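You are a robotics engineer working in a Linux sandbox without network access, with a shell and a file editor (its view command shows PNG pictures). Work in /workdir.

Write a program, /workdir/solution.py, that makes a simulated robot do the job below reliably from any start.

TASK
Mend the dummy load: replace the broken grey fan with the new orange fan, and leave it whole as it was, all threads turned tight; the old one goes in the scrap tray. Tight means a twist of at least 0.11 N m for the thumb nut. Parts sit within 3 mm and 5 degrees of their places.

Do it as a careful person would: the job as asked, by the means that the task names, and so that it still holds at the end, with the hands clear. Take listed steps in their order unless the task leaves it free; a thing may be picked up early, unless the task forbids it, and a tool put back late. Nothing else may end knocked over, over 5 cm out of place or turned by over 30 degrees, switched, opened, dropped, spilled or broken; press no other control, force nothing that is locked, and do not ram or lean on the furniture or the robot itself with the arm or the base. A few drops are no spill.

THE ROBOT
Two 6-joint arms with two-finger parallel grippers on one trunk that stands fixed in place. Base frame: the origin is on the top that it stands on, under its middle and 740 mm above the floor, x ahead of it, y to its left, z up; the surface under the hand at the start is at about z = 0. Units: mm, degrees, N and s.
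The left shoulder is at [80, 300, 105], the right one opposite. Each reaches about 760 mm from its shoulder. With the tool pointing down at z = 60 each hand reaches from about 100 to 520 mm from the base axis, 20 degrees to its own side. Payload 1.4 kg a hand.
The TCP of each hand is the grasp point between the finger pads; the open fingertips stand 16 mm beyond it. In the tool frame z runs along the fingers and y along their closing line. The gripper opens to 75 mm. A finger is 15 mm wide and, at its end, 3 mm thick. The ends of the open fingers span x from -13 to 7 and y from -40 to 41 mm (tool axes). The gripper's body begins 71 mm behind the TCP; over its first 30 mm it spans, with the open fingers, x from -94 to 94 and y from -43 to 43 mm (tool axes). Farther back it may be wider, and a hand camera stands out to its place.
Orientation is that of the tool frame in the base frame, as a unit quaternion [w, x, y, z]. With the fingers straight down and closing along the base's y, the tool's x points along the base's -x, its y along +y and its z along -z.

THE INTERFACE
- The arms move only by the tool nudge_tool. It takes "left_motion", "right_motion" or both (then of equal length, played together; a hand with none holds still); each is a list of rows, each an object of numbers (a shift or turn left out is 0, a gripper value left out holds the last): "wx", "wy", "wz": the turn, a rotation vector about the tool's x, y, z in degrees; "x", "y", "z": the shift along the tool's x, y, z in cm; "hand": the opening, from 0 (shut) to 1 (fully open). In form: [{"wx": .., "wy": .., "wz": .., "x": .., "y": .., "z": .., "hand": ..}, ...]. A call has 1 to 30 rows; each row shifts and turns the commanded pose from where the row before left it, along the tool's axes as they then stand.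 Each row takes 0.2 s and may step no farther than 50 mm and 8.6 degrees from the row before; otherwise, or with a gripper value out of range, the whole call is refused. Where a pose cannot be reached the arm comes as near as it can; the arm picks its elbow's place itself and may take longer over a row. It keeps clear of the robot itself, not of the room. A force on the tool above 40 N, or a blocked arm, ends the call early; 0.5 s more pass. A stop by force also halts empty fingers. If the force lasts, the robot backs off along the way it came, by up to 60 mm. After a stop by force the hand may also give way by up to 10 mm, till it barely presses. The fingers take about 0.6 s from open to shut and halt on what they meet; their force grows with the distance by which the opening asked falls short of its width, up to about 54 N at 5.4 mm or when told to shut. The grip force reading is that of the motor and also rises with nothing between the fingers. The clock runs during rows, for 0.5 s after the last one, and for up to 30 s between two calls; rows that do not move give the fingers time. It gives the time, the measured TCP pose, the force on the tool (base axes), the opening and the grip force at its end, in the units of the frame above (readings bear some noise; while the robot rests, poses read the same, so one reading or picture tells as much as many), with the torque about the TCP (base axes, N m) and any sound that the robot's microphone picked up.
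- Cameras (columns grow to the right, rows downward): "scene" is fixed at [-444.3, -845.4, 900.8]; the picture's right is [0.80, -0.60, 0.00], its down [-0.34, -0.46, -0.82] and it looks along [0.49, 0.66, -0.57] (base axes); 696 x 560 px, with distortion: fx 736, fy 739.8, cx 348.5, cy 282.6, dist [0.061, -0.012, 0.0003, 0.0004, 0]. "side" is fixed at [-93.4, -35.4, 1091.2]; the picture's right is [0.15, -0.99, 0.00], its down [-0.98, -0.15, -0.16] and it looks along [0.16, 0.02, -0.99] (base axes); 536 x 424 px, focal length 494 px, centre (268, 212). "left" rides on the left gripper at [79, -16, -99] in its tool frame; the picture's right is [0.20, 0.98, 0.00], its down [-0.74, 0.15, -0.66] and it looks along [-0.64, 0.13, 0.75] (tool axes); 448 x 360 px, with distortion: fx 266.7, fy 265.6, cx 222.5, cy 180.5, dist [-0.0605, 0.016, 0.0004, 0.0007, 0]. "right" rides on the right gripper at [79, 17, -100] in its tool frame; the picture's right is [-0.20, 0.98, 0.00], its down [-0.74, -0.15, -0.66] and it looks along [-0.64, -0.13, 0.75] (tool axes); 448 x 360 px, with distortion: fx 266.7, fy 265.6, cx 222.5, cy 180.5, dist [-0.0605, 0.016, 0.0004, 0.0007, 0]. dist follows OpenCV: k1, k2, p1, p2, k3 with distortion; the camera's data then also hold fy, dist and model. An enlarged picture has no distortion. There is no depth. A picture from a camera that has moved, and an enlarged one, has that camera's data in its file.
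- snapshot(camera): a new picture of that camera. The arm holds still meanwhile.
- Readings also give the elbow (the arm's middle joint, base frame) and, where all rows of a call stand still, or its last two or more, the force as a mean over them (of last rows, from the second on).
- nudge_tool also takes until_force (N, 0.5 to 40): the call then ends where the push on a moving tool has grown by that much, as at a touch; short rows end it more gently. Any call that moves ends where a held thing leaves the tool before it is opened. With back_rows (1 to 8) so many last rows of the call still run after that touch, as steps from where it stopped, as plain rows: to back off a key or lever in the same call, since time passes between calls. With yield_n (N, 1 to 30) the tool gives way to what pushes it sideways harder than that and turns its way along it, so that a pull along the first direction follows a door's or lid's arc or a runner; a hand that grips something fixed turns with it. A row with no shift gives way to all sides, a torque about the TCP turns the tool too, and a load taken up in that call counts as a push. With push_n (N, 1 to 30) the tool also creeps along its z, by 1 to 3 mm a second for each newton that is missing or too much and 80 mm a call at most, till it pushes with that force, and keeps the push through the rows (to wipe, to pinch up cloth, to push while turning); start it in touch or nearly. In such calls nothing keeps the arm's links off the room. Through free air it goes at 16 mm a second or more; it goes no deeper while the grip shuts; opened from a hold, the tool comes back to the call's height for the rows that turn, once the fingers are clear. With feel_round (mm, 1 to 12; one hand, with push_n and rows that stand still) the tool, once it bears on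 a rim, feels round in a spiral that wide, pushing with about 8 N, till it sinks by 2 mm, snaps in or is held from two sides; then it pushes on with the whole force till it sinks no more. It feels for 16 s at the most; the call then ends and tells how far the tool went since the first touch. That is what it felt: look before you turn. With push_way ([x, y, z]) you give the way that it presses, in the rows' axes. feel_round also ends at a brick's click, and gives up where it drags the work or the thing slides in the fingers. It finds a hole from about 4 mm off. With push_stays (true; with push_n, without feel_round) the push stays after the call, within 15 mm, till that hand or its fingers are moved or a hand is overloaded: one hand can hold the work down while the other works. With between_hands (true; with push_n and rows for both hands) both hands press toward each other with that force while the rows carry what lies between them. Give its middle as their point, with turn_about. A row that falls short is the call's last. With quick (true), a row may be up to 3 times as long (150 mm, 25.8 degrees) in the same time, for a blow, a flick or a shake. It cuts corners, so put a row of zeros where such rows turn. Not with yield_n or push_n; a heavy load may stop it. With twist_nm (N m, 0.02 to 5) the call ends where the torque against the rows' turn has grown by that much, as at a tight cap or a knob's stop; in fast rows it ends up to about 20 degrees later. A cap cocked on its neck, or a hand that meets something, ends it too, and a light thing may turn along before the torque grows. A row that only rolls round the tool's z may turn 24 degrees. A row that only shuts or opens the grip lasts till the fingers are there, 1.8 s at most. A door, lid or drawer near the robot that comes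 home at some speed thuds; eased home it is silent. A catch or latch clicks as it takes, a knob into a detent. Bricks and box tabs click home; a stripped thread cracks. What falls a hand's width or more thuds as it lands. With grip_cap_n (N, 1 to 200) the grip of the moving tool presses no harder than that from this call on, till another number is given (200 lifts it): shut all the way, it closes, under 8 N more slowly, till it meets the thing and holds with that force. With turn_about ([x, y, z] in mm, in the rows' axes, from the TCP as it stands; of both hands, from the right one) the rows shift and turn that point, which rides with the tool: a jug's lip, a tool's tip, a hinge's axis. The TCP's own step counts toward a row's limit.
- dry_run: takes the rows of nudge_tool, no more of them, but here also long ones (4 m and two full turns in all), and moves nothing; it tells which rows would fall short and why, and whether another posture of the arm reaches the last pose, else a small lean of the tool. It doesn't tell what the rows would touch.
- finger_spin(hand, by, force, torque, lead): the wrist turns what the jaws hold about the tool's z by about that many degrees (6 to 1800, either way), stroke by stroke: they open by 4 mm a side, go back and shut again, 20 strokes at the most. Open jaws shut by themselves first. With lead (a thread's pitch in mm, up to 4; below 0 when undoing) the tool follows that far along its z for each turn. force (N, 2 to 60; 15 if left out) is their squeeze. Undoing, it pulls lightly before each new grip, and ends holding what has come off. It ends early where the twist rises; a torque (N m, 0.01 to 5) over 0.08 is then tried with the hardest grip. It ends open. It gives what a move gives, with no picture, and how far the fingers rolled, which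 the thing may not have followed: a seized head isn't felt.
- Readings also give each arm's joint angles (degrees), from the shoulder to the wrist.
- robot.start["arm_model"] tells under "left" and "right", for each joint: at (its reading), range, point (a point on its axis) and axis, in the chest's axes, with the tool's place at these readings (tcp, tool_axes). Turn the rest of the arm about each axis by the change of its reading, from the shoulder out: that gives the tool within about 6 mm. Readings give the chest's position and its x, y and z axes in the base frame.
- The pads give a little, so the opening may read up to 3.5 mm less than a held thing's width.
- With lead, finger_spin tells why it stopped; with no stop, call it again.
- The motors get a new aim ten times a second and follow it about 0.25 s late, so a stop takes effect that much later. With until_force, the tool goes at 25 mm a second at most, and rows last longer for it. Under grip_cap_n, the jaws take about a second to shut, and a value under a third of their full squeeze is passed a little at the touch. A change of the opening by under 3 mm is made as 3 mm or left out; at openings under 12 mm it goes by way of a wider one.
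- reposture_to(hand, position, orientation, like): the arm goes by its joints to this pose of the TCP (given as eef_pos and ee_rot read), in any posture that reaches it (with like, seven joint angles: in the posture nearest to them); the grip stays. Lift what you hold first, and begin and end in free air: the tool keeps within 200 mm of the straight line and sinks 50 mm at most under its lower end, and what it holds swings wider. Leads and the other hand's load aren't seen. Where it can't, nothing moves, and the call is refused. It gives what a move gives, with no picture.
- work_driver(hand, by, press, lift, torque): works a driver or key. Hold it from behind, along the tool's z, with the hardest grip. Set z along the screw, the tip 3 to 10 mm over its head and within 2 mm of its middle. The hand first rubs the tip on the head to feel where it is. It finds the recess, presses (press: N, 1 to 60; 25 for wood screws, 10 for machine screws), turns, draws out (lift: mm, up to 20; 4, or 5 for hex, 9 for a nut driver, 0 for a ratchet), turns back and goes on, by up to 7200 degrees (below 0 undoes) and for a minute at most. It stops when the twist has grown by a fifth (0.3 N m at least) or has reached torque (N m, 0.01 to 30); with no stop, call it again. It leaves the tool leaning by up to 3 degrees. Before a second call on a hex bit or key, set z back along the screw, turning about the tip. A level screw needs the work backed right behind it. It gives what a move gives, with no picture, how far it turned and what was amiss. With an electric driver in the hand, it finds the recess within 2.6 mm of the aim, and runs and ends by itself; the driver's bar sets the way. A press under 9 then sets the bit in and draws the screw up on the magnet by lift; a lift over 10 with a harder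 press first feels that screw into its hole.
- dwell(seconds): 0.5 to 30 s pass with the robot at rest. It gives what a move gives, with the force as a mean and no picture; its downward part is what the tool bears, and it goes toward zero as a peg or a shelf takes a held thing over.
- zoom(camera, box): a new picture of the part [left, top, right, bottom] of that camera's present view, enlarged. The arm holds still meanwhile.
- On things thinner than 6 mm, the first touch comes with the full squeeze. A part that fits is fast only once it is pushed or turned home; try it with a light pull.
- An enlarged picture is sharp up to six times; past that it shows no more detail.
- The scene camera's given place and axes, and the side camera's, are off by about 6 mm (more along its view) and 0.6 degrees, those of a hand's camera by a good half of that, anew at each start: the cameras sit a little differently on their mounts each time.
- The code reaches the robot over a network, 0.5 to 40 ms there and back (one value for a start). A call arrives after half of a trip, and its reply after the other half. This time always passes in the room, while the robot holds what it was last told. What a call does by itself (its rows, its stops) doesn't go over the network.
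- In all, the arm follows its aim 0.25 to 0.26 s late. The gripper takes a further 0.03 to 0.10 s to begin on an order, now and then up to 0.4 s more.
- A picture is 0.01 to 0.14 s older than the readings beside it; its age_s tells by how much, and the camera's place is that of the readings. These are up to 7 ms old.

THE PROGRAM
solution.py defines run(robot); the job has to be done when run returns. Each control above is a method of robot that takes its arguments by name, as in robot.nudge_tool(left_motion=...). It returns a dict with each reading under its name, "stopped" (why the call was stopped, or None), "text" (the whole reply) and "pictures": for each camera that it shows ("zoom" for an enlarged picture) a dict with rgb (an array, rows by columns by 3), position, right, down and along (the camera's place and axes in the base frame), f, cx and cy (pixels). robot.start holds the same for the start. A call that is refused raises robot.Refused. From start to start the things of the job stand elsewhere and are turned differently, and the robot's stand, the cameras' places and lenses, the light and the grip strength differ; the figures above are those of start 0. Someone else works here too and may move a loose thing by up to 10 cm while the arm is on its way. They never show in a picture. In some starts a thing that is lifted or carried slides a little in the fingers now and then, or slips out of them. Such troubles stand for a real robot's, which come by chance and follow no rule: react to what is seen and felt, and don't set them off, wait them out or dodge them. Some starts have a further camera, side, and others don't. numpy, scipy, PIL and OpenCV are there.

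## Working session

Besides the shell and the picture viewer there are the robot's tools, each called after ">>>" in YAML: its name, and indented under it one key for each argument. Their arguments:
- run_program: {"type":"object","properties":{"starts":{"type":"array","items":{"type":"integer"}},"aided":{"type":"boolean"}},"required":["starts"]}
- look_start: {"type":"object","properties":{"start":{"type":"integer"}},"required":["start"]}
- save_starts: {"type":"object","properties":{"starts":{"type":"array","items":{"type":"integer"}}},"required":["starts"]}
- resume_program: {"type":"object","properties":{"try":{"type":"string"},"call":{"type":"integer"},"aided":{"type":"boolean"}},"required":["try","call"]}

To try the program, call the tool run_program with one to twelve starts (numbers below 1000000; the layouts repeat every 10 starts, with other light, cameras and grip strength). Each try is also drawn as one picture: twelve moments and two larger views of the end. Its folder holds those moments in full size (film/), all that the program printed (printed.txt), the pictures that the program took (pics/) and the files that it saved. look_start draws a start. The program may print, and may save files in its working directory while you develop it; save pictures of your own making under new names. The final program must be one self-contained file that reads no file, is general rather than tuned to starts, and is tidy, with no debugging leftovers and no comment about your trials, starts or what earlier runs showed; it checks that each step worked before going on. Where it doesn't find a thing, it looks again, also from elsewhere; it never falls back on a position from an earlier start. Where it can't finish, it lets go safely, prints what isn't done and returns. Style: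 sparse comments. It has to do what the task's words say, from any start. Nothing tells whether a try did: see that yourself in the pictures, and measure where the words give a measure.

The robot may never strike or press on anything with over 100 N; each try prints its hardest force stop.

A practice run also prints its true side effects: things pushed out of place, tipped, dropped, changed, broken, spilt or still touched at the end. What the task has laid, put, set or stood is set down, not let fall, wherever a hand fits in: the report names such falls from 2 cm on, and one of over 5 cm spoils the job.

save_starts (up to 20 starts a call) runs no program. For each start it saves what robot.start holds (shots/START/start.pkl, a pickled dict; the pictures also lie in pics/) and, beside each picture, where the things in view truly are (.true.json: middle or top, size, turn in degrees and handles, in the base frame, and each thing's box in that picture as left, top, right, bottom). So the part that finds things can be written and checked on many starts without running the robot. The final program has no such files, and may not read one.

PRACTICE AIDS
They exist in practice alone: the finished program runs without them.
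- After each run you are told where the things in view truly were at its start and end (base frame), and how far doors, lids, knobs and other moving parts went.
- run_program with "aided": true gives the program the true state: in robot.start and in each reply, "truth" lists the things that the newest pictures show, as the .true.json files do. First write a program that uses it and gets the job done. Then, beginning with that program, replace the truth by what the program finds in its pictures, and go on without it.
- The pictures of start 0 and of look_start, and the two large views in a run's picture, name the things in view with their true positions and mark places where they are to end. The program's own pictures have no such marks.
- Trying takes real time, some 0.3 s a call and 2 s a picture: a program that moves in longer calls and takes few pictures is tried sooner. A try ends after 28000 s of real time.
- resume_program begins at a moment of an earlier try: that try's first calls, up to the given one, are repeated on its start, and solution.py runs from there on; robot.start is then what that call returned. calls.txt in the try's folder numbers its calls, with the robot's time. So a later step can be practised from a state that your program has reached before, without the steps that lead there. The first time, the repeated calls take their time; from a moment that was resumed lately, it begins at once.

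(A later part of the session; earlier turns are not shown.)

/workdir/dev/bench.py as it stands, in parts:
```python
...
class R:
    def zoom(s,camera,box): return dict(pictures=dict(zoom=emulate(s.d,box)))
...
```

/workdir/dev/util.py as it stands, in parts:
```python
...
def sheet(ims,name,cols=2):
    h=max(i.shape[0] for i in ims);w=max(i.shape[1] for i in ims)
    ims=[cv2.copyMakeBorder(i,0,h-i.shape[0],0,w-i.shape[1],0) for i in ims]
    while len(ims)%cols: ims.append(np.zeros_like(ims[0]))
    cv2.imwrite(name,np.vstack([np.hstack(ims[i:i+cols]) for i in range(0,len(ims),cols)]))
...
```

View /workdir/v/tabs.png

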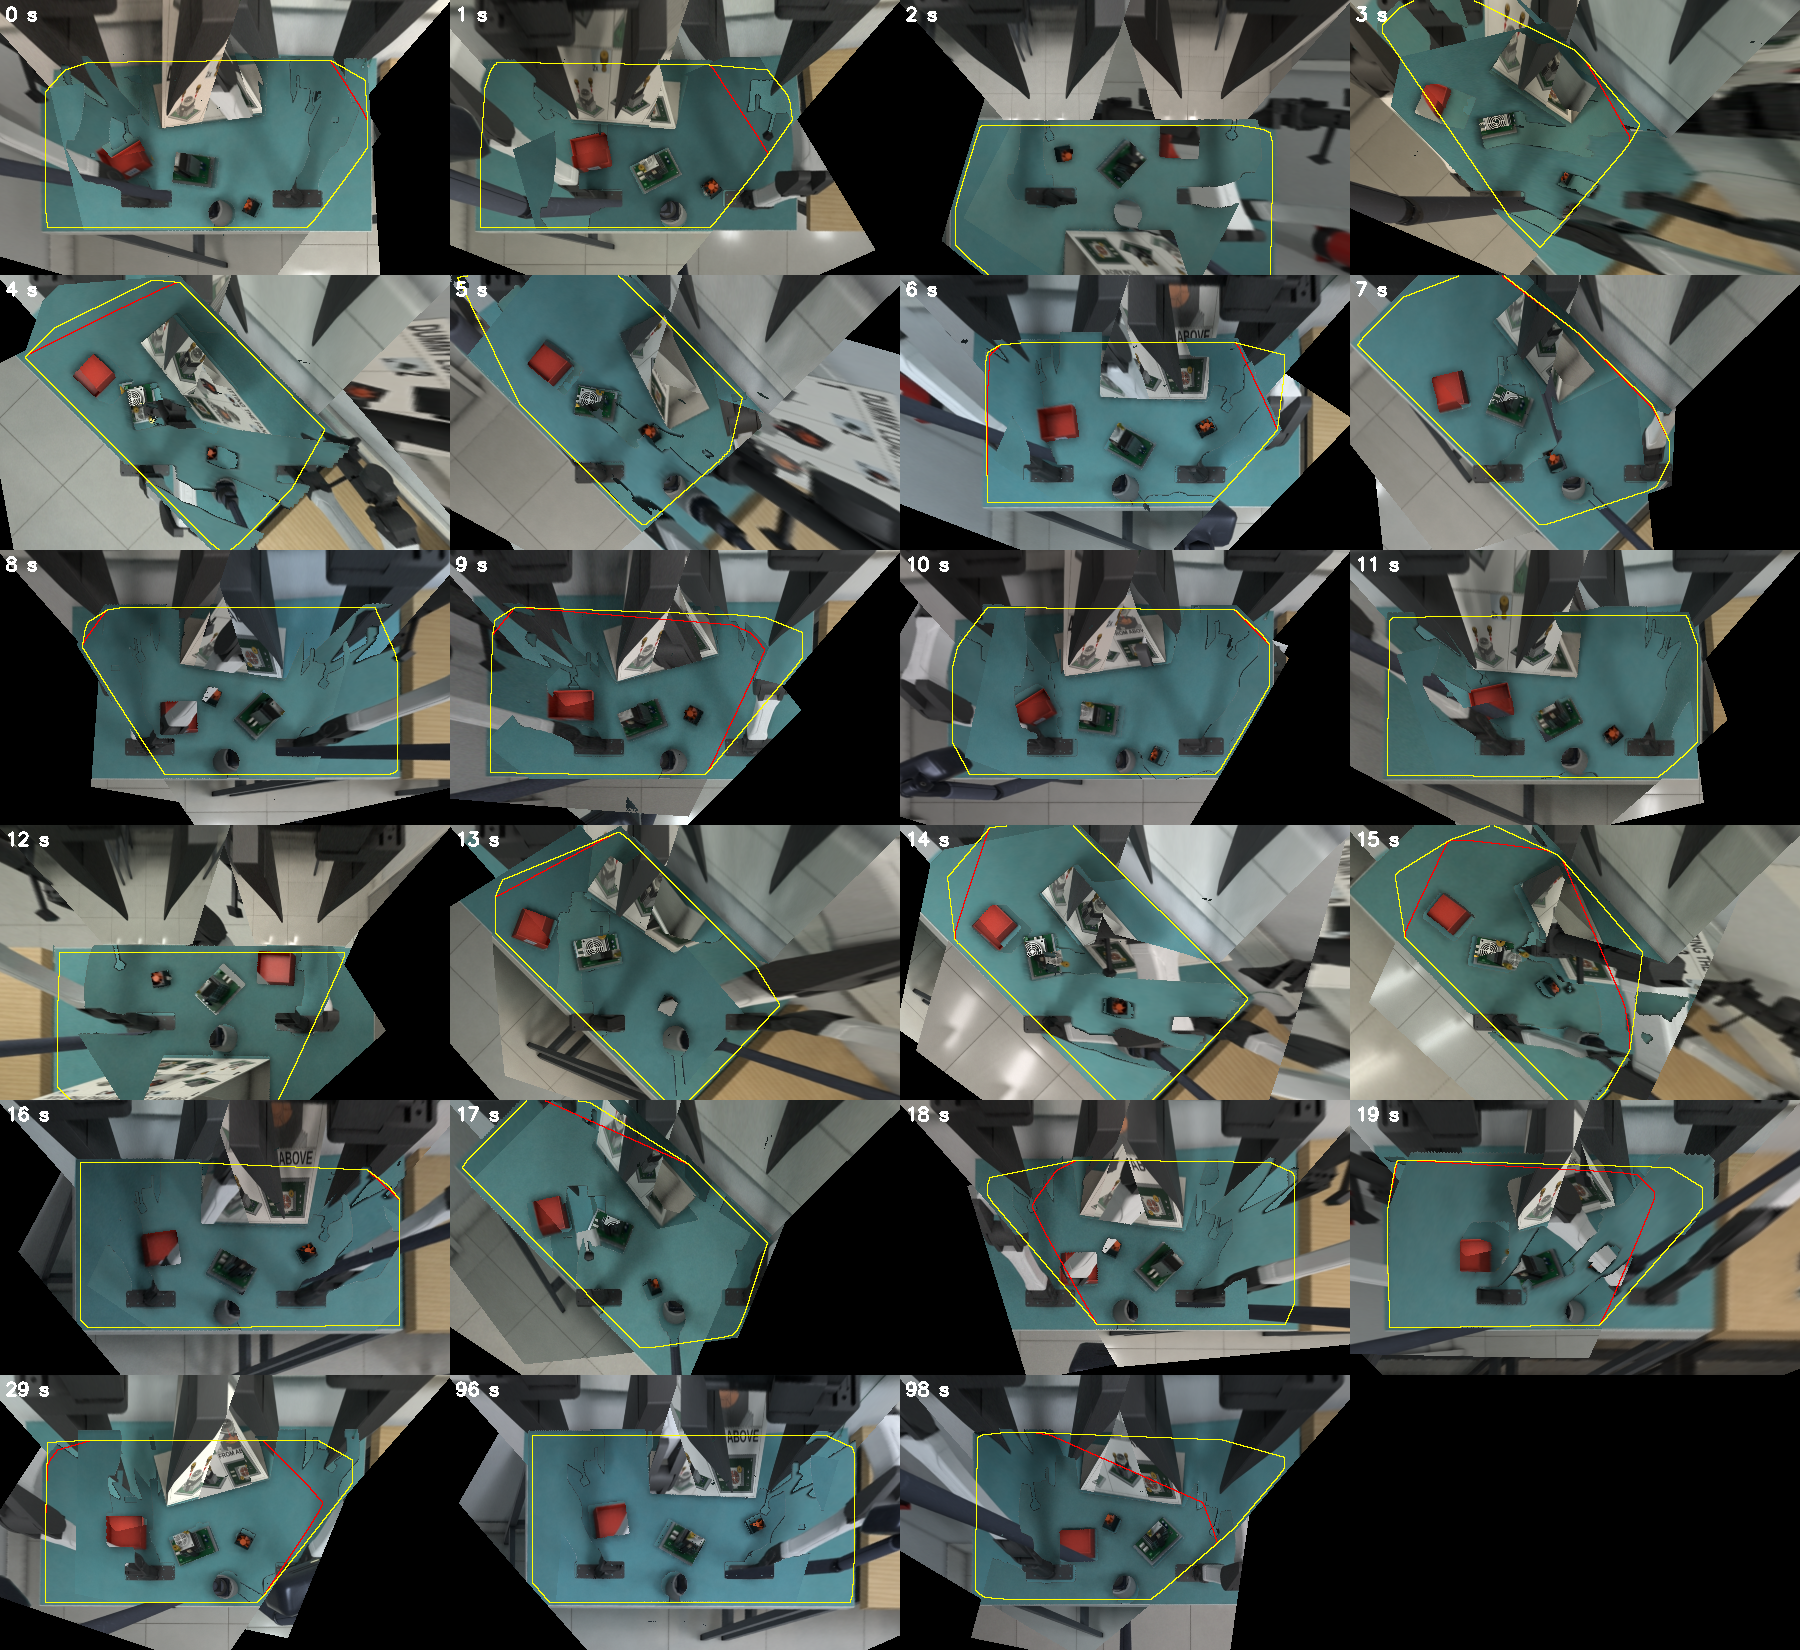

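>>> run_program:
  starts: [98,102,103,104,105,106,107,108,109,110,111,112]

```text
start 98: the program ran to its end; ended at 938 s after 645 calls; force stops 0; side effects: none; picture: runs/051_start98/film.png
truly, at the start (base frame, mm): dummy load middle [184.0, -133.0, 41.0], turned -45.0 degrees; new orange fan middle [261.0, 52.0, 13.0], turned 66.0 degrees; white fan guard middle [184.0, -133.0, 81.0], turned -45.0 degrees; thumb nut middle [149.0, -133.0, 88.0], turned -45.0 degrees; thumb nut middle [219.0, -133.0, 88.0], turned -45.0 degrees; broken grey fan middle [182.0, -136.0, 61.0], turned -45.0 degrees; scrap tray top [172.0, 184.0, 4.0], turned -89.0 degrees; scrap tray middle [172.0, 184.0, 14.0], turned -89.0 degrees; fan leaflet middle [452.0, -41.0, 133.0], turned -98.0 degrees
truly, at the end (base frame, mm): dummy load middle [184.0, -133.0, 41.0], turned -45.0 degrees; new orange fan middle [182.0, -136.0, 61.0], turned -45.0 degrees; white fan guard middle [184.0, -134.0, 80.0], turned -45.0 degrees; thumb nut middle [149.0, -133.0, 88.0], turned -89.0 degrees; thumb nut middle [220.0, -133.0, 88.0], turned -72.0 degrees; broken grey fan middle [174.0, 168.0, 17.0], turned 151.0 degrees; scrap tray top [172.0, 184.0, 4.0], turned -89.0 degrees; scrap tray middle [172.0, 184.0, 14.0], turned -89.0 degrees; fan leaflet middle [452.0, -41.0, 133.0], turned -98.0 degrees
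Done: the orange fan is in, the guard and the nuts are back on, the grey fan is in the tray.

start 102: the program ran to its end; ended at 747 s after 512 calls; force stops 0; side effects: none; picture: runs/051_start102/film.png
truly, at the start (base frame, mm): dummy load middle [190.0, 20.0, 41.0], turned 137.0 degrees; new orange fan middle [233.0, 248.0, 13.0], turned 10.0 degrees; white fan guard middle [190.0, 20.0, 81.0], turned 137.0 degrees; thumb nut middle [225.0, 21.0, 88.0], turned 137.0 degrees; thumb nut middle [155.0, 18.0, 88.0], turned 137.0 degrees; broken grey fan middle [192.0, 22.0, 61.0], turned 137.0 degrees; scrap tray top [277.0, -204.0, 4.0], turned 87.0 degrees; scrap tray middle [277.0, -204.0, 14.0], turned 87.0 degrees
truly, at the end (base frame, mm): dummy load middle [190.0, 20.0, 41.0], turned 137.0 degrees; new orange fan middle [192.0, 23.0, 61.0], turned 137.0 degrees; white fan guard middle [190.0, 21.0, 80.0], turned 137.0 degrees; thumb nut middle [225.0, 21.0, 88.0], turned -99.0 degrees; thumb nut middle [154.0, 19.0, 88.0], turned -76.0 degrees; broken grey fan middle [279.0, -203.0, 17.0], turned 117.0 degrees; scrap tray top [277.0, -204.0, 4.0], turned 87.0 degrees; scrap tray middle [277.0, -204.0, 14.0], turned 87.0 degrees
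Done: the orange fan is in, the guard and the nuts are back on, the grey fan is in the tray.

start 103: the program ran to its end; ended at 787 s after 556 calls; force stops 0; side effects: none; picture: runs/051_start103/film.png
truly, at the start (base frame, mm): dummy load middle [342.0, 303.0, 41.0], turned -79.0 degrees; new orange fan middle [135.0, 28.0, 13.0], turned 62.0 degrees; white fan guard middle [342.0, 303.0, 81.0], turned -79.0 degrees; thumb nut middle [313.0, 322.0, 88.0], turned -79.0 degrees; thumb nut middle [372.0, 283.0, 88.0], turned -79.0 degrees; broken grey fan middle [339.0, 302.0, 61.0], turned -79.0 degrees; scrap tray top [436.0, 555.0, 4.0], turned -111.0 degrees; fan leaflet middle [534.0, 117.0, 133.0], turned -124.0 degrees; scrap tray middle [436.0, 555.0, 14.0], turned -111.0 degrees
truly, at the end (base frame, mm): dummy load middle [342.0, 303.0, 41.0], turned -79.0 degrees; new orange fan middle [338.0, 302.0, 61.0], turned -79.0 degrees; white fan guard middle [342.0, 303.0, 80.0], turned -79.0 degrees; thumb nut middle [313.0, 322.0, 88.0], turned -171.0 degrees; thumb nut middle [372.0, 283.0, 88.0], turned 74.0 degrees; broken grey fan middle [427.0, 542.0, 17.0], turned -141.0 degrees; scrap tray top [436.0, 555.0, 4.0], turned -111.0 degrees; scrap tray middle [436.0, 555.0, 14.0], turned -111.0 degrees; fan leaflet middle [534.0, 117.0, 133.0], turned -124.0 degrees
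Done: the orange fan is in, the guard and the nuts are back on, the grey fan is in the tray.

start 104: the program ran to its end; ended at 763 s after 507 calls; force stops 0; side effects: none; picture: runs/051_start104/film.png
truly, at the start (base frame, mm): dummy load middle [332.0, 331.0, 41.0], turned -169.0 degrees; new orange fan middle [140.0, 47.0, 13.0], turned 89.0 degrees; white fan guard middle [332.0, 331.0, 81.0], turned -169.0 degrees; thumb nut middle [352.0, 361.0, 88.0], turned -169.0 degrees; thumb nut middle [313.0, 302.0, 88.0], turned -169.0 degrees; broken grey fan middle [332.0, 335.0, 61.0], turned -169.0 degrees; scrap tray top [446.0, 518.0, 4.0], turned -133.0 degrees; fan leaflet middle [479.0, 134.0, 133.0], turned -140.0 degrees; scrap tray middle [446.0, 518.0, 14.0], turned -133.0 degrees
truly, at the end (base frame, mm): dummy load middle [332.0, 332.0, 41.0], turned -169.0 degrees; new orange fan middle [331.0, 336.0, 61.0], turned -169.0 degrees; white fan guard middle [332.0, 332.0, 80.0], turned -169.0 degrees; thumb nut middle [352.0, 361.0, 88.0], turned -48.0 degrees; thumb nut middle [312.0, 303.0, 88.0], turned 152.0 degrees; broken grey fan middle [431.0, 508.0, 17.0], turned -163.0 degrees; scrap tray top [446.0, 518.0, 4.0], turned -133.0 degrees; scrap tray middle [446.0, 518.0, 14.0], turned -133.0 degrees; fan leaflet middle [479.0, 134.0, 133.0], turned -140.0 degrees
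Done: the orange fan is in, the guard and the nuts are back on, the grey fan is in the tray.

start 105: the program ran to its end; ended at 721 s after 491 calls; force stops 0; side effects: none; picture: runs/051_start105/film.png
truly, at the start (base frame, mm): dummy load middle [338.0, 317.0, 41.0], turned -99.0 degrees; new orange fan middle [212.0, 89.0, 13.0], turned 34.0 degrees; white fan guard middle [338.0, 317.0, 81.0], turned -99.0 degrees; thumb nut middle [318.0, 345.0, 88.0], turned -99.0 degrees; thumb nut middle [359.0, 288.0, 88.0], turned -99.0 degrees; broken grey fan middle [335.0, 317.0, 61.0], turned -99.0 degrees; scrap tray top [491.0, 497.0, 4.0], turned -128.0 degrees; scrap tray middle [491.0, 497.0, 14.0], turned -128.0 degrees; fan leaflet middle [463.0, 39.0, 133.0], turned -153.0 degrees
truly, at the end (base frame, mm): dummy load middle [338.0, 317.0, 41.0], turned -99.0 degrees; new orange fan middle [335.0, 317.0, 61.0], turned -99.0 degrees; white fan guard middle [338.0, 316.0, 80.0], turned -99.0 degrees; thumb nut middle [317.0, 345.0, 88.0], turned -132.0 degrees; thumb nut middle [359.0, 288.0, 88.0], turned 56.0 degrees; broken grey fan middle [476.0, 488.0, 17.0], turned -158.0 degrees; scrap tray top [491.0, 497.0, 4.0], turned -128.0 degrees; scrap tray middle [491.0, 497.0, 14.0], turned -128.0 degrees; fan leaflet middle [463.0, 39.0, 133.0], turned -153.0 degrees
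Done: the orange fan is in, the guard and the nuts are back on, the grey fan is in the tray.

start 106: the program ran to its end; ended at 877 s after 592 calls; force stops 0; side effects: none; picture: runs/051_start106/film.png
truly, at the start (base frame, mm): dummy load middle [170.0, -21.0, 41.0], turned -119.0 degrees; new orange fan middle [243.0, -321.0, 13.0], turned 28.0 degrees; white fan guard middle [170.0, -21.0, 81.0], turned -119.0 degrees; thumb nut middle [160.0, 13.0, 88.0], turned -119.0 degrees; thumb nut middle [179.0, -55.0, 88.0], turned -119.0 degrees; broken grey fan middle [167.0, -20.0, 61.0], turned -119.0 degrees; scrap tray top [256.0, 260.0, 4.0], turned -82.0 degrees; scrap tray middle [256.0, 260.0, 14.0], turned -82.0 degrees; fan leaflet middle [454.0, -116.0, 133.0], turned -92.0 degrees
truly, at the end (base frame, mm): dummy load middle [170.0, -22.0, 41.0], turned -119.0 degrees; new orange fan middle [166.0, -20.0, 61.0], turned -119.0 degrees; white fan guard middle [170.0, -22.0, 80.0], turned -120.0 degrees; thumb nut middle [160.0, 13.0, 88.0], turned 31.0 degrees; thumb nut middle [179.0, -56.0, 88.0], turned 21.0 degrees; broken grey fan middle [250.0, 260.0, 17.0], turned -51.0 degrees; scrap tray top [256.0, 260.0, 4.0], turned -82.0 degrees; scrap tray middle [256.0, 260.0, 14.0], turned -82.0 degrees; fan leaflet middle [454.0, -116.0, 133.0], turned -92.0 degrees
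Done: the orange fan is in, the guard and the nuts are back on, the grey fan is in the tray.

start 107: the program ran to its end; ended at 856 s after 586 calls; force stops 0; side effects: none; picture: runs/051_start107/film.png
truly, at the start (base frame, mm): dummy load middle [325.0, 254.0, 41.0], turned -112.0 degrees; new orange fan middle [105.0, 78.0, 13.0], turned 112.0 degrees; white fan guard middle [325.0, 254.0, 81.0], turned -112.0 degrees; thumb nut middle [311.0, 286.0, 88.0], turned -112.0 degrees; thumb nut middle [339.0, 221.0, 88.0], turned -112.0 degrees; broken grey fan middle [322.0, 255.0, 61.0], turned -112.0 degrees; scrap tray top [384.0, 493.0, 4.0], turned -167.0 degrees; scrap tray middle [384.0, 493.0, 14.0], turned -167.0 degrees; fan leaflet middle [563.0, 115.0, 133.0], turned -141.0 degrees
truly, at the end (base frame, mm): dummy load middle [325.0, 254.0, 41.0], turned -111.0 degrees; new orange fan middle [322.0, 256.0, 61.0], turned -111.0 degrees; white fan guard middle [325.0, 254.0, 80.0], turned -111.0 degrees; thumb nut middle [311.0, 286.0, 88.0], turned -83.0 degrees; thumb nut middle [339.0, 222.0, 88.0], turned 40.0 degrees; broken grey fan middle [361.0, 489.0, 17.0], turned -77.0 degrees; scrap tray middle [384.0, 493.0, 14.0], turned -167.0 degrees; fan leaflet middle [563.0, 115.0, 133.0], turned -141.0 degrees
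Done: the orange fan is in, the guard and the nuts are back on, the grey fan is in the tray.

start 108: the program ran to its end; ended at 780 s after 492 calls; force stops 0; side effects: none; picture: runs/051_start108/film.png
truly, at the start (base frame, mm): dummy load middle [184.0, -133.0, 41.0], turned -45.0 degrees; new orange fan middle [261.0, 52.0, 13.0], turned 66.0 degrees; white fan guard middle [184.0, -133.0, 81.0], turned -45.0 degrees; thumb nut middle [149.0, -133.0, 88.0], turned -45.0 degrees; thumb nut middle [219.0, -133.0, 88.0], turned -45.0 degrees; broken grey fan middle [182.0, -136.0, 61.0], turned -45.0 degrees; scrap tray top [172.0, 184.0, 4.0], turned -89.0 degrees; scrap tray middle [172.0, 184.0, 14.0], turned -89.0 degrees; fan leaflet middle [452.0, -41.0, 133.0], turned -98.0 degrees
truly, at the end (base frame, mm): dummy load middle [184.0, -133.0, 41.0], turned -45.0 degrees; new orange fan middle [181.0, -136.0, 61.0], turned -45.0 degrees; white fan guard middle [183.0, -134.0, 80.0], turned -45.0 degrees; thumb nut middle [148.0, -133.0, 88.0], turned -91.0 degrees; thumb nut middle [219.0, -133.0, 88.0], turned 91.0 degrees; broken grey fan middle [169.0, 168.0, 17.0], turned -119.0 degrees; scrap tray top [172.0, 184.0, 4.0], turned -89.0 degrees; scrap tray middle [172.0, 184.0, 14.0], turned -89.0 degrees; fan leaflet middle [452.0, -41.0, 133.0], turned -98.0 degrees
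Done: the orange fan is in, the guard and the nuts are back on, the grey fan is in the tray.

start 109: the program ran to its end; ended at 733 s after 477 calls; force stops 0; side effects: none; picture: runs/051_start109/film.png
truly, at the start (base frame, mm): dummy load middle [167.0, 124.0, 41.0], turned -68.0 degrees; new orange fan middle [186.0, -73.0, 13.0], turned 153.0 degrees; white fan guard middle [167.0, 124.0, 81.0], turned -68.0 degrees; thumb nut middle [135.0, 139.0, 88.0], turned -68.0 degrees; thumb nut middle [200.0, 110.0, 88.0], turned -68.0 degrees; broken grey fan middle [164.0, 123.0, 61.0], turned -68.0 degrees; scrap tray top [219.0, 392.0, 4.0], turned -90.0 degrees; scrap tray middle [219.0, 392.0, 14.0], turned -90.0 degrees; fan leaflet middle [463.0, 52.0, 133.0], turned -75.0 degrees
truly, at the end (base frame, mm): dummy load middle [167.0, 125.0, 41.0], turned -69.0 degrees; new orange fan middle [164.0, 124.0, 61.0], turned -69.0 degrees; white fan guard middle [167.0, 125.0, 80.0], turned -69.0 degrees; thumb nut middle [135.0, 139.0, 88.0], turned 51.0 degrees; thumb nut middle [200.0, 111.0, 88.0], turned -118.0 degrees; broken grey fan middle [215.0, 406.0, 17.0], turned 1.0 degrees; scrap tray top [219.0, 392.0, 4.0], turned -90.0 degrees; scrap tray middle [219.0, 392.0, 14.0], turned -90.0 degrees; fan leaflet middle [463.0, 52.0, 133.0], turned -75.0 degrees
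Done: the orange fan is in, the guard and the nuts are back on, the grey fan is in the tray.

start 110: the program ran to its end; ended at 839 s after 562 calls; force stops 0; side effects: none; picture: runs/051_start110/film.png
truly, at the start (base frame, mm): dummy load middle [172.0, 105.0, 41.0], turned -97.0 degrees; new orange fan middle [28.0, -119.0, 13.0], turned 65.0 degrees; white fan guard middle [172.0, 105.0, 81.0], turned -97.0 degrees; thumb nut middle [151.0, 133.0, 88.0], turned -97.0 degrees; thumb nut middle [194.0, 77.0, 88.0], turned -97.0 degrees; broken grey fan middle [169.0, 106.0, 61.0], turned -97.0 degrees; scrap tray top [209.0, 352.0, 4.0], turned -61.0 degrees; scrap tray middle [209.0, 352.0, 14.0], turned -61.0 degrees; fan leaflet middle [460.0, 53.0, 133.0], turned -82.0 degrees
truly, at the end (base frame, mm): dummy load middle [172.0, 105.0, 41.0], turned -98.0 degrees; new orange fan middle [169.0, 105.0, 61.0], turned -98.0 degrees; white fan guard middle [172.0, 106.0, 80.0], turned -98.0 degrees; thumb nut middle [151.0, 134.0, 88.0], turned -99.0 degrees; thumb nut middle [194.0, 77.0, 88.0], turned 59.0 degrees; broken grey fan middle [202.0, 363.0, 17.0], turned 0.0 degrees; scrap tray top [209.0, 352.0, 4.0], turned -61.0 degrees; scrap tray middle [209.0, 352.0, 14.0], turned -61.0 degrees; fan leaflet middle [460.0, 53.0, 133.0], turned -82.0 degrees
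Done: the orange fan is in, the guard and the nuts are back on, the grey fan is in the tray.

start 111: the program ran to its end; ended at 789 s after 503 calls; force stops 0; side effects: none; picture: runs/051_start111/film.png
truly, at the start (base frame, mm): dummy load middle [171.0, 69.0, 41.0], turned -62.0 degrees; new orange fan middle [101.0, -149.0, 13.0], turned -140.0 degrees; white fan guard middle [171.0, 69.0, 81.0], turned -62.0 degrees; thumb nut middle [137.0, 79.0, 88.0], turned -62.0 degrees; thumb nut middle [205.0, 58.0, 88.0], turned -62.0 degrees; broken grey fan middle [168.0, 67.0, 61.0], turned -62.0 degrees; scrap tray top [236.0, 324.0, 4.0], turned -78.0 degrees; scrap tray middle [236.0, 324.0, 14.0], turned -78.0 degrees; fan leaflet middle [449.0, 195.0, 133.0], turned -94.0 degrees
truly, at the end (base frame, mm): dummy load middle [171.0, 69.0, 41.0], turned -62.0 degrees; new orange fan middle [168.0, 66.0, 61.0], turned -62.0 degrees; white fan guard middle [172.0, 68.0, 80.0], turned -63.0 degrees; thumb nut middle [137.0, 79.0, 88.0], turned -107.0 degrees; thumb nut middle [205.0, 58.0, 88.0], turned 92.0 degrees; broken grey fan middle [229.0, 339.0, 17.0], turned -18.0 degrees; scrap tray top [236.0, 324.0, 4.0], turned -78.0 degrees; scrap tray middle [236.0, 324.0, 14.0], turned -78.0 degrees; fan leaflet middle [449.0, 195.0, 133.0], turned -94.0 degrees
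Done: the orange fan is in, the guard and the nuts are back on, the grey fan is in the tray.

start 112: the program ran to its end; ended at 752 s after 527 calls; force stops 0; side effects: none; picture: runs/051_start112/film.png
truly, at the start (base frame, mm): dummy load middle [190.0, 20.0, 41.0], turned 137.0 degrees; new orange fan middle [233.0, 248.0, 13.0], turned 10.0 degrees; white fan guard middle [190.0, 20.0, 81.0], turned 137.0 degrees; thumb nut middle [225.0, 21.0, 88.0], turned 137.0 degrees; thumb nut middle [155.0, 18.0, 88.0], turned 137.0 degrees; broken grey fan middle [192.0, 22.0, 61.0], turned 137.0 degrees; scrap tray top [277.0, -204.0, 4.0], turned 87.0 degrees; scrap tray middle [277.0, -204.0, 14.0], turned 87.0 degrees
truly, at the end (base frame, mm): dummy load middle [190.0, 20.0, 41.0], turned 137.0 degrees; new orange fan middle [192.0, 23.0, 61.0], turned 137.0 degrees; white fan guard middle [190.0, 21.0, 80.0], turned 137.0 degrees; thumb nut middle [226.0, 21.0, 88.0], turned -92.0 degrees; thumb nut middle [155.0, 19.0, 88.0], turned -74.0 degrees; broken grey fan middle [281.0, -204.0, 17.0], turned 117.0 degrees; scrap tray top [277.0, -204.0, 4.0], turned 87.0 degrees; scrap tray middle [277.0, -204.0, 14.0], turned 87.0 degrees
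Done: the orange fan is in, the guard and the nuts are back on, the grey fan is in the tray.
```

View /workdir/runs/051_start98/film.png

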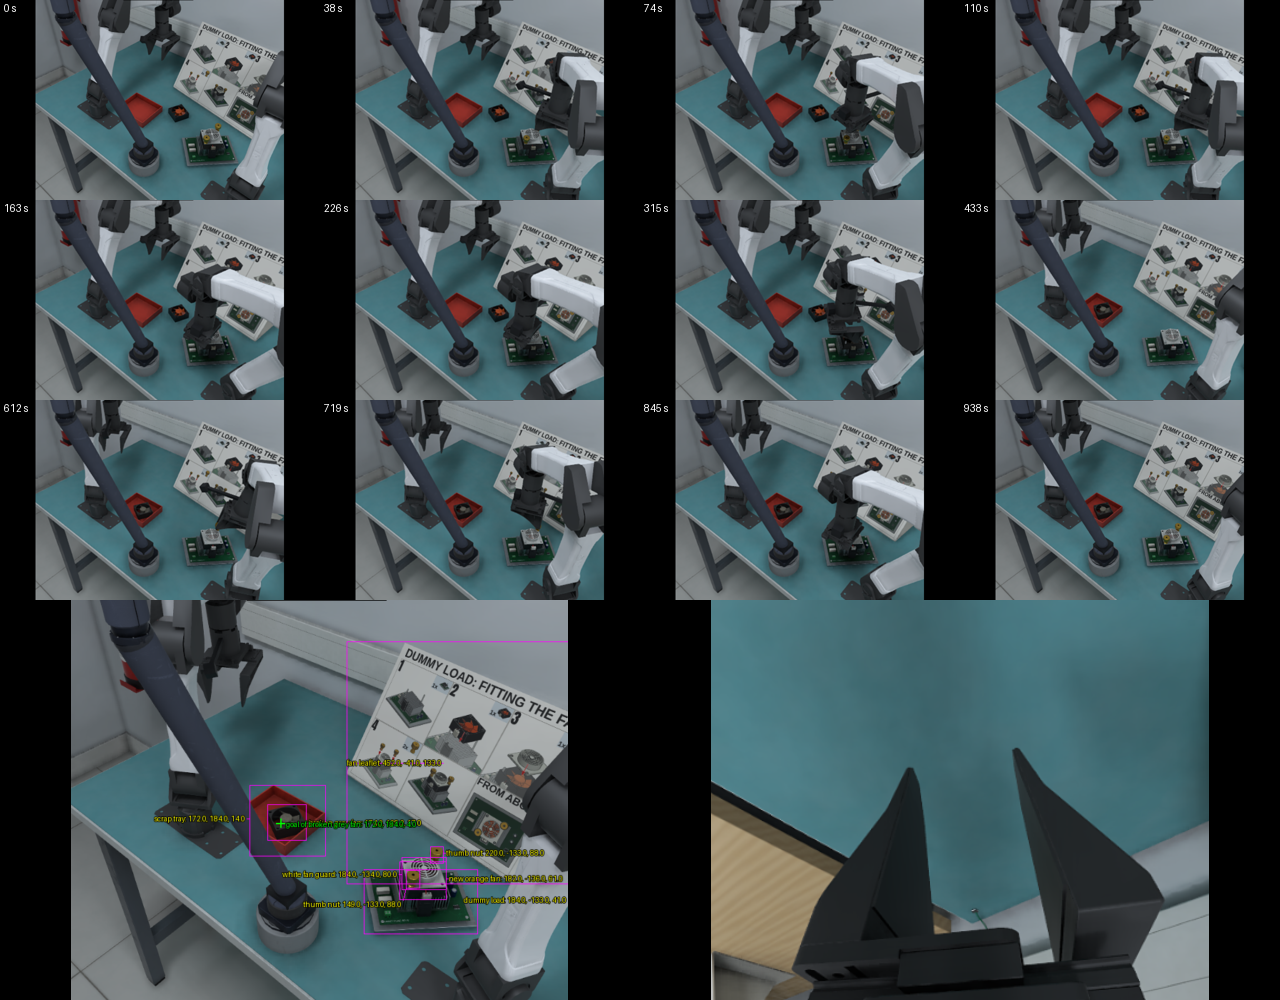

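```bash
cd /workdir; cmp solution.py dev/final_051.py && echo same; for n in 98 102 103 104 105 106 107 108 109 110 111 112; do echo -n "$n: seeks $(ls runs/051_start$n/pics | grep -c 'side.png') ; "; done; echo; head -3 runs/051_start107/calls.txt; cat > /tmp/t.py <<'EOF'
ims=[]
for n in (102,103,104,105,106,107,108,109,110,111,112,98):
    f=sorted(glob.glob(f'/workdir/runs/051_start{n}/pics/*zoom.png'))[-1]; im=cv2.resize(cv2.imread(f),(448,360)); cv2.putText(im,str(n),(5,25),0,.8,(0,255,255),2); ims.append(im)
sheet(ims,'/workdir/v/ends.png',4)
EOF
dev/mk /tmp/t.py
```

```text
same
98: seeks 1 ; 102: seeks 1 ; 103: seeks 2 ; 104: seeks 1 ; 105: seeks 2 ; 106: seeks 3 ; 107: seeks 3 ; 108: seeks 1 ; 109: seeks 1 ; 110: seeks 1 ; 111: seeks 1 ; 112: seeks 1 ; 
1 2.5 s zoom
2 7.9 s zoom
3 9.9 s zoom
```

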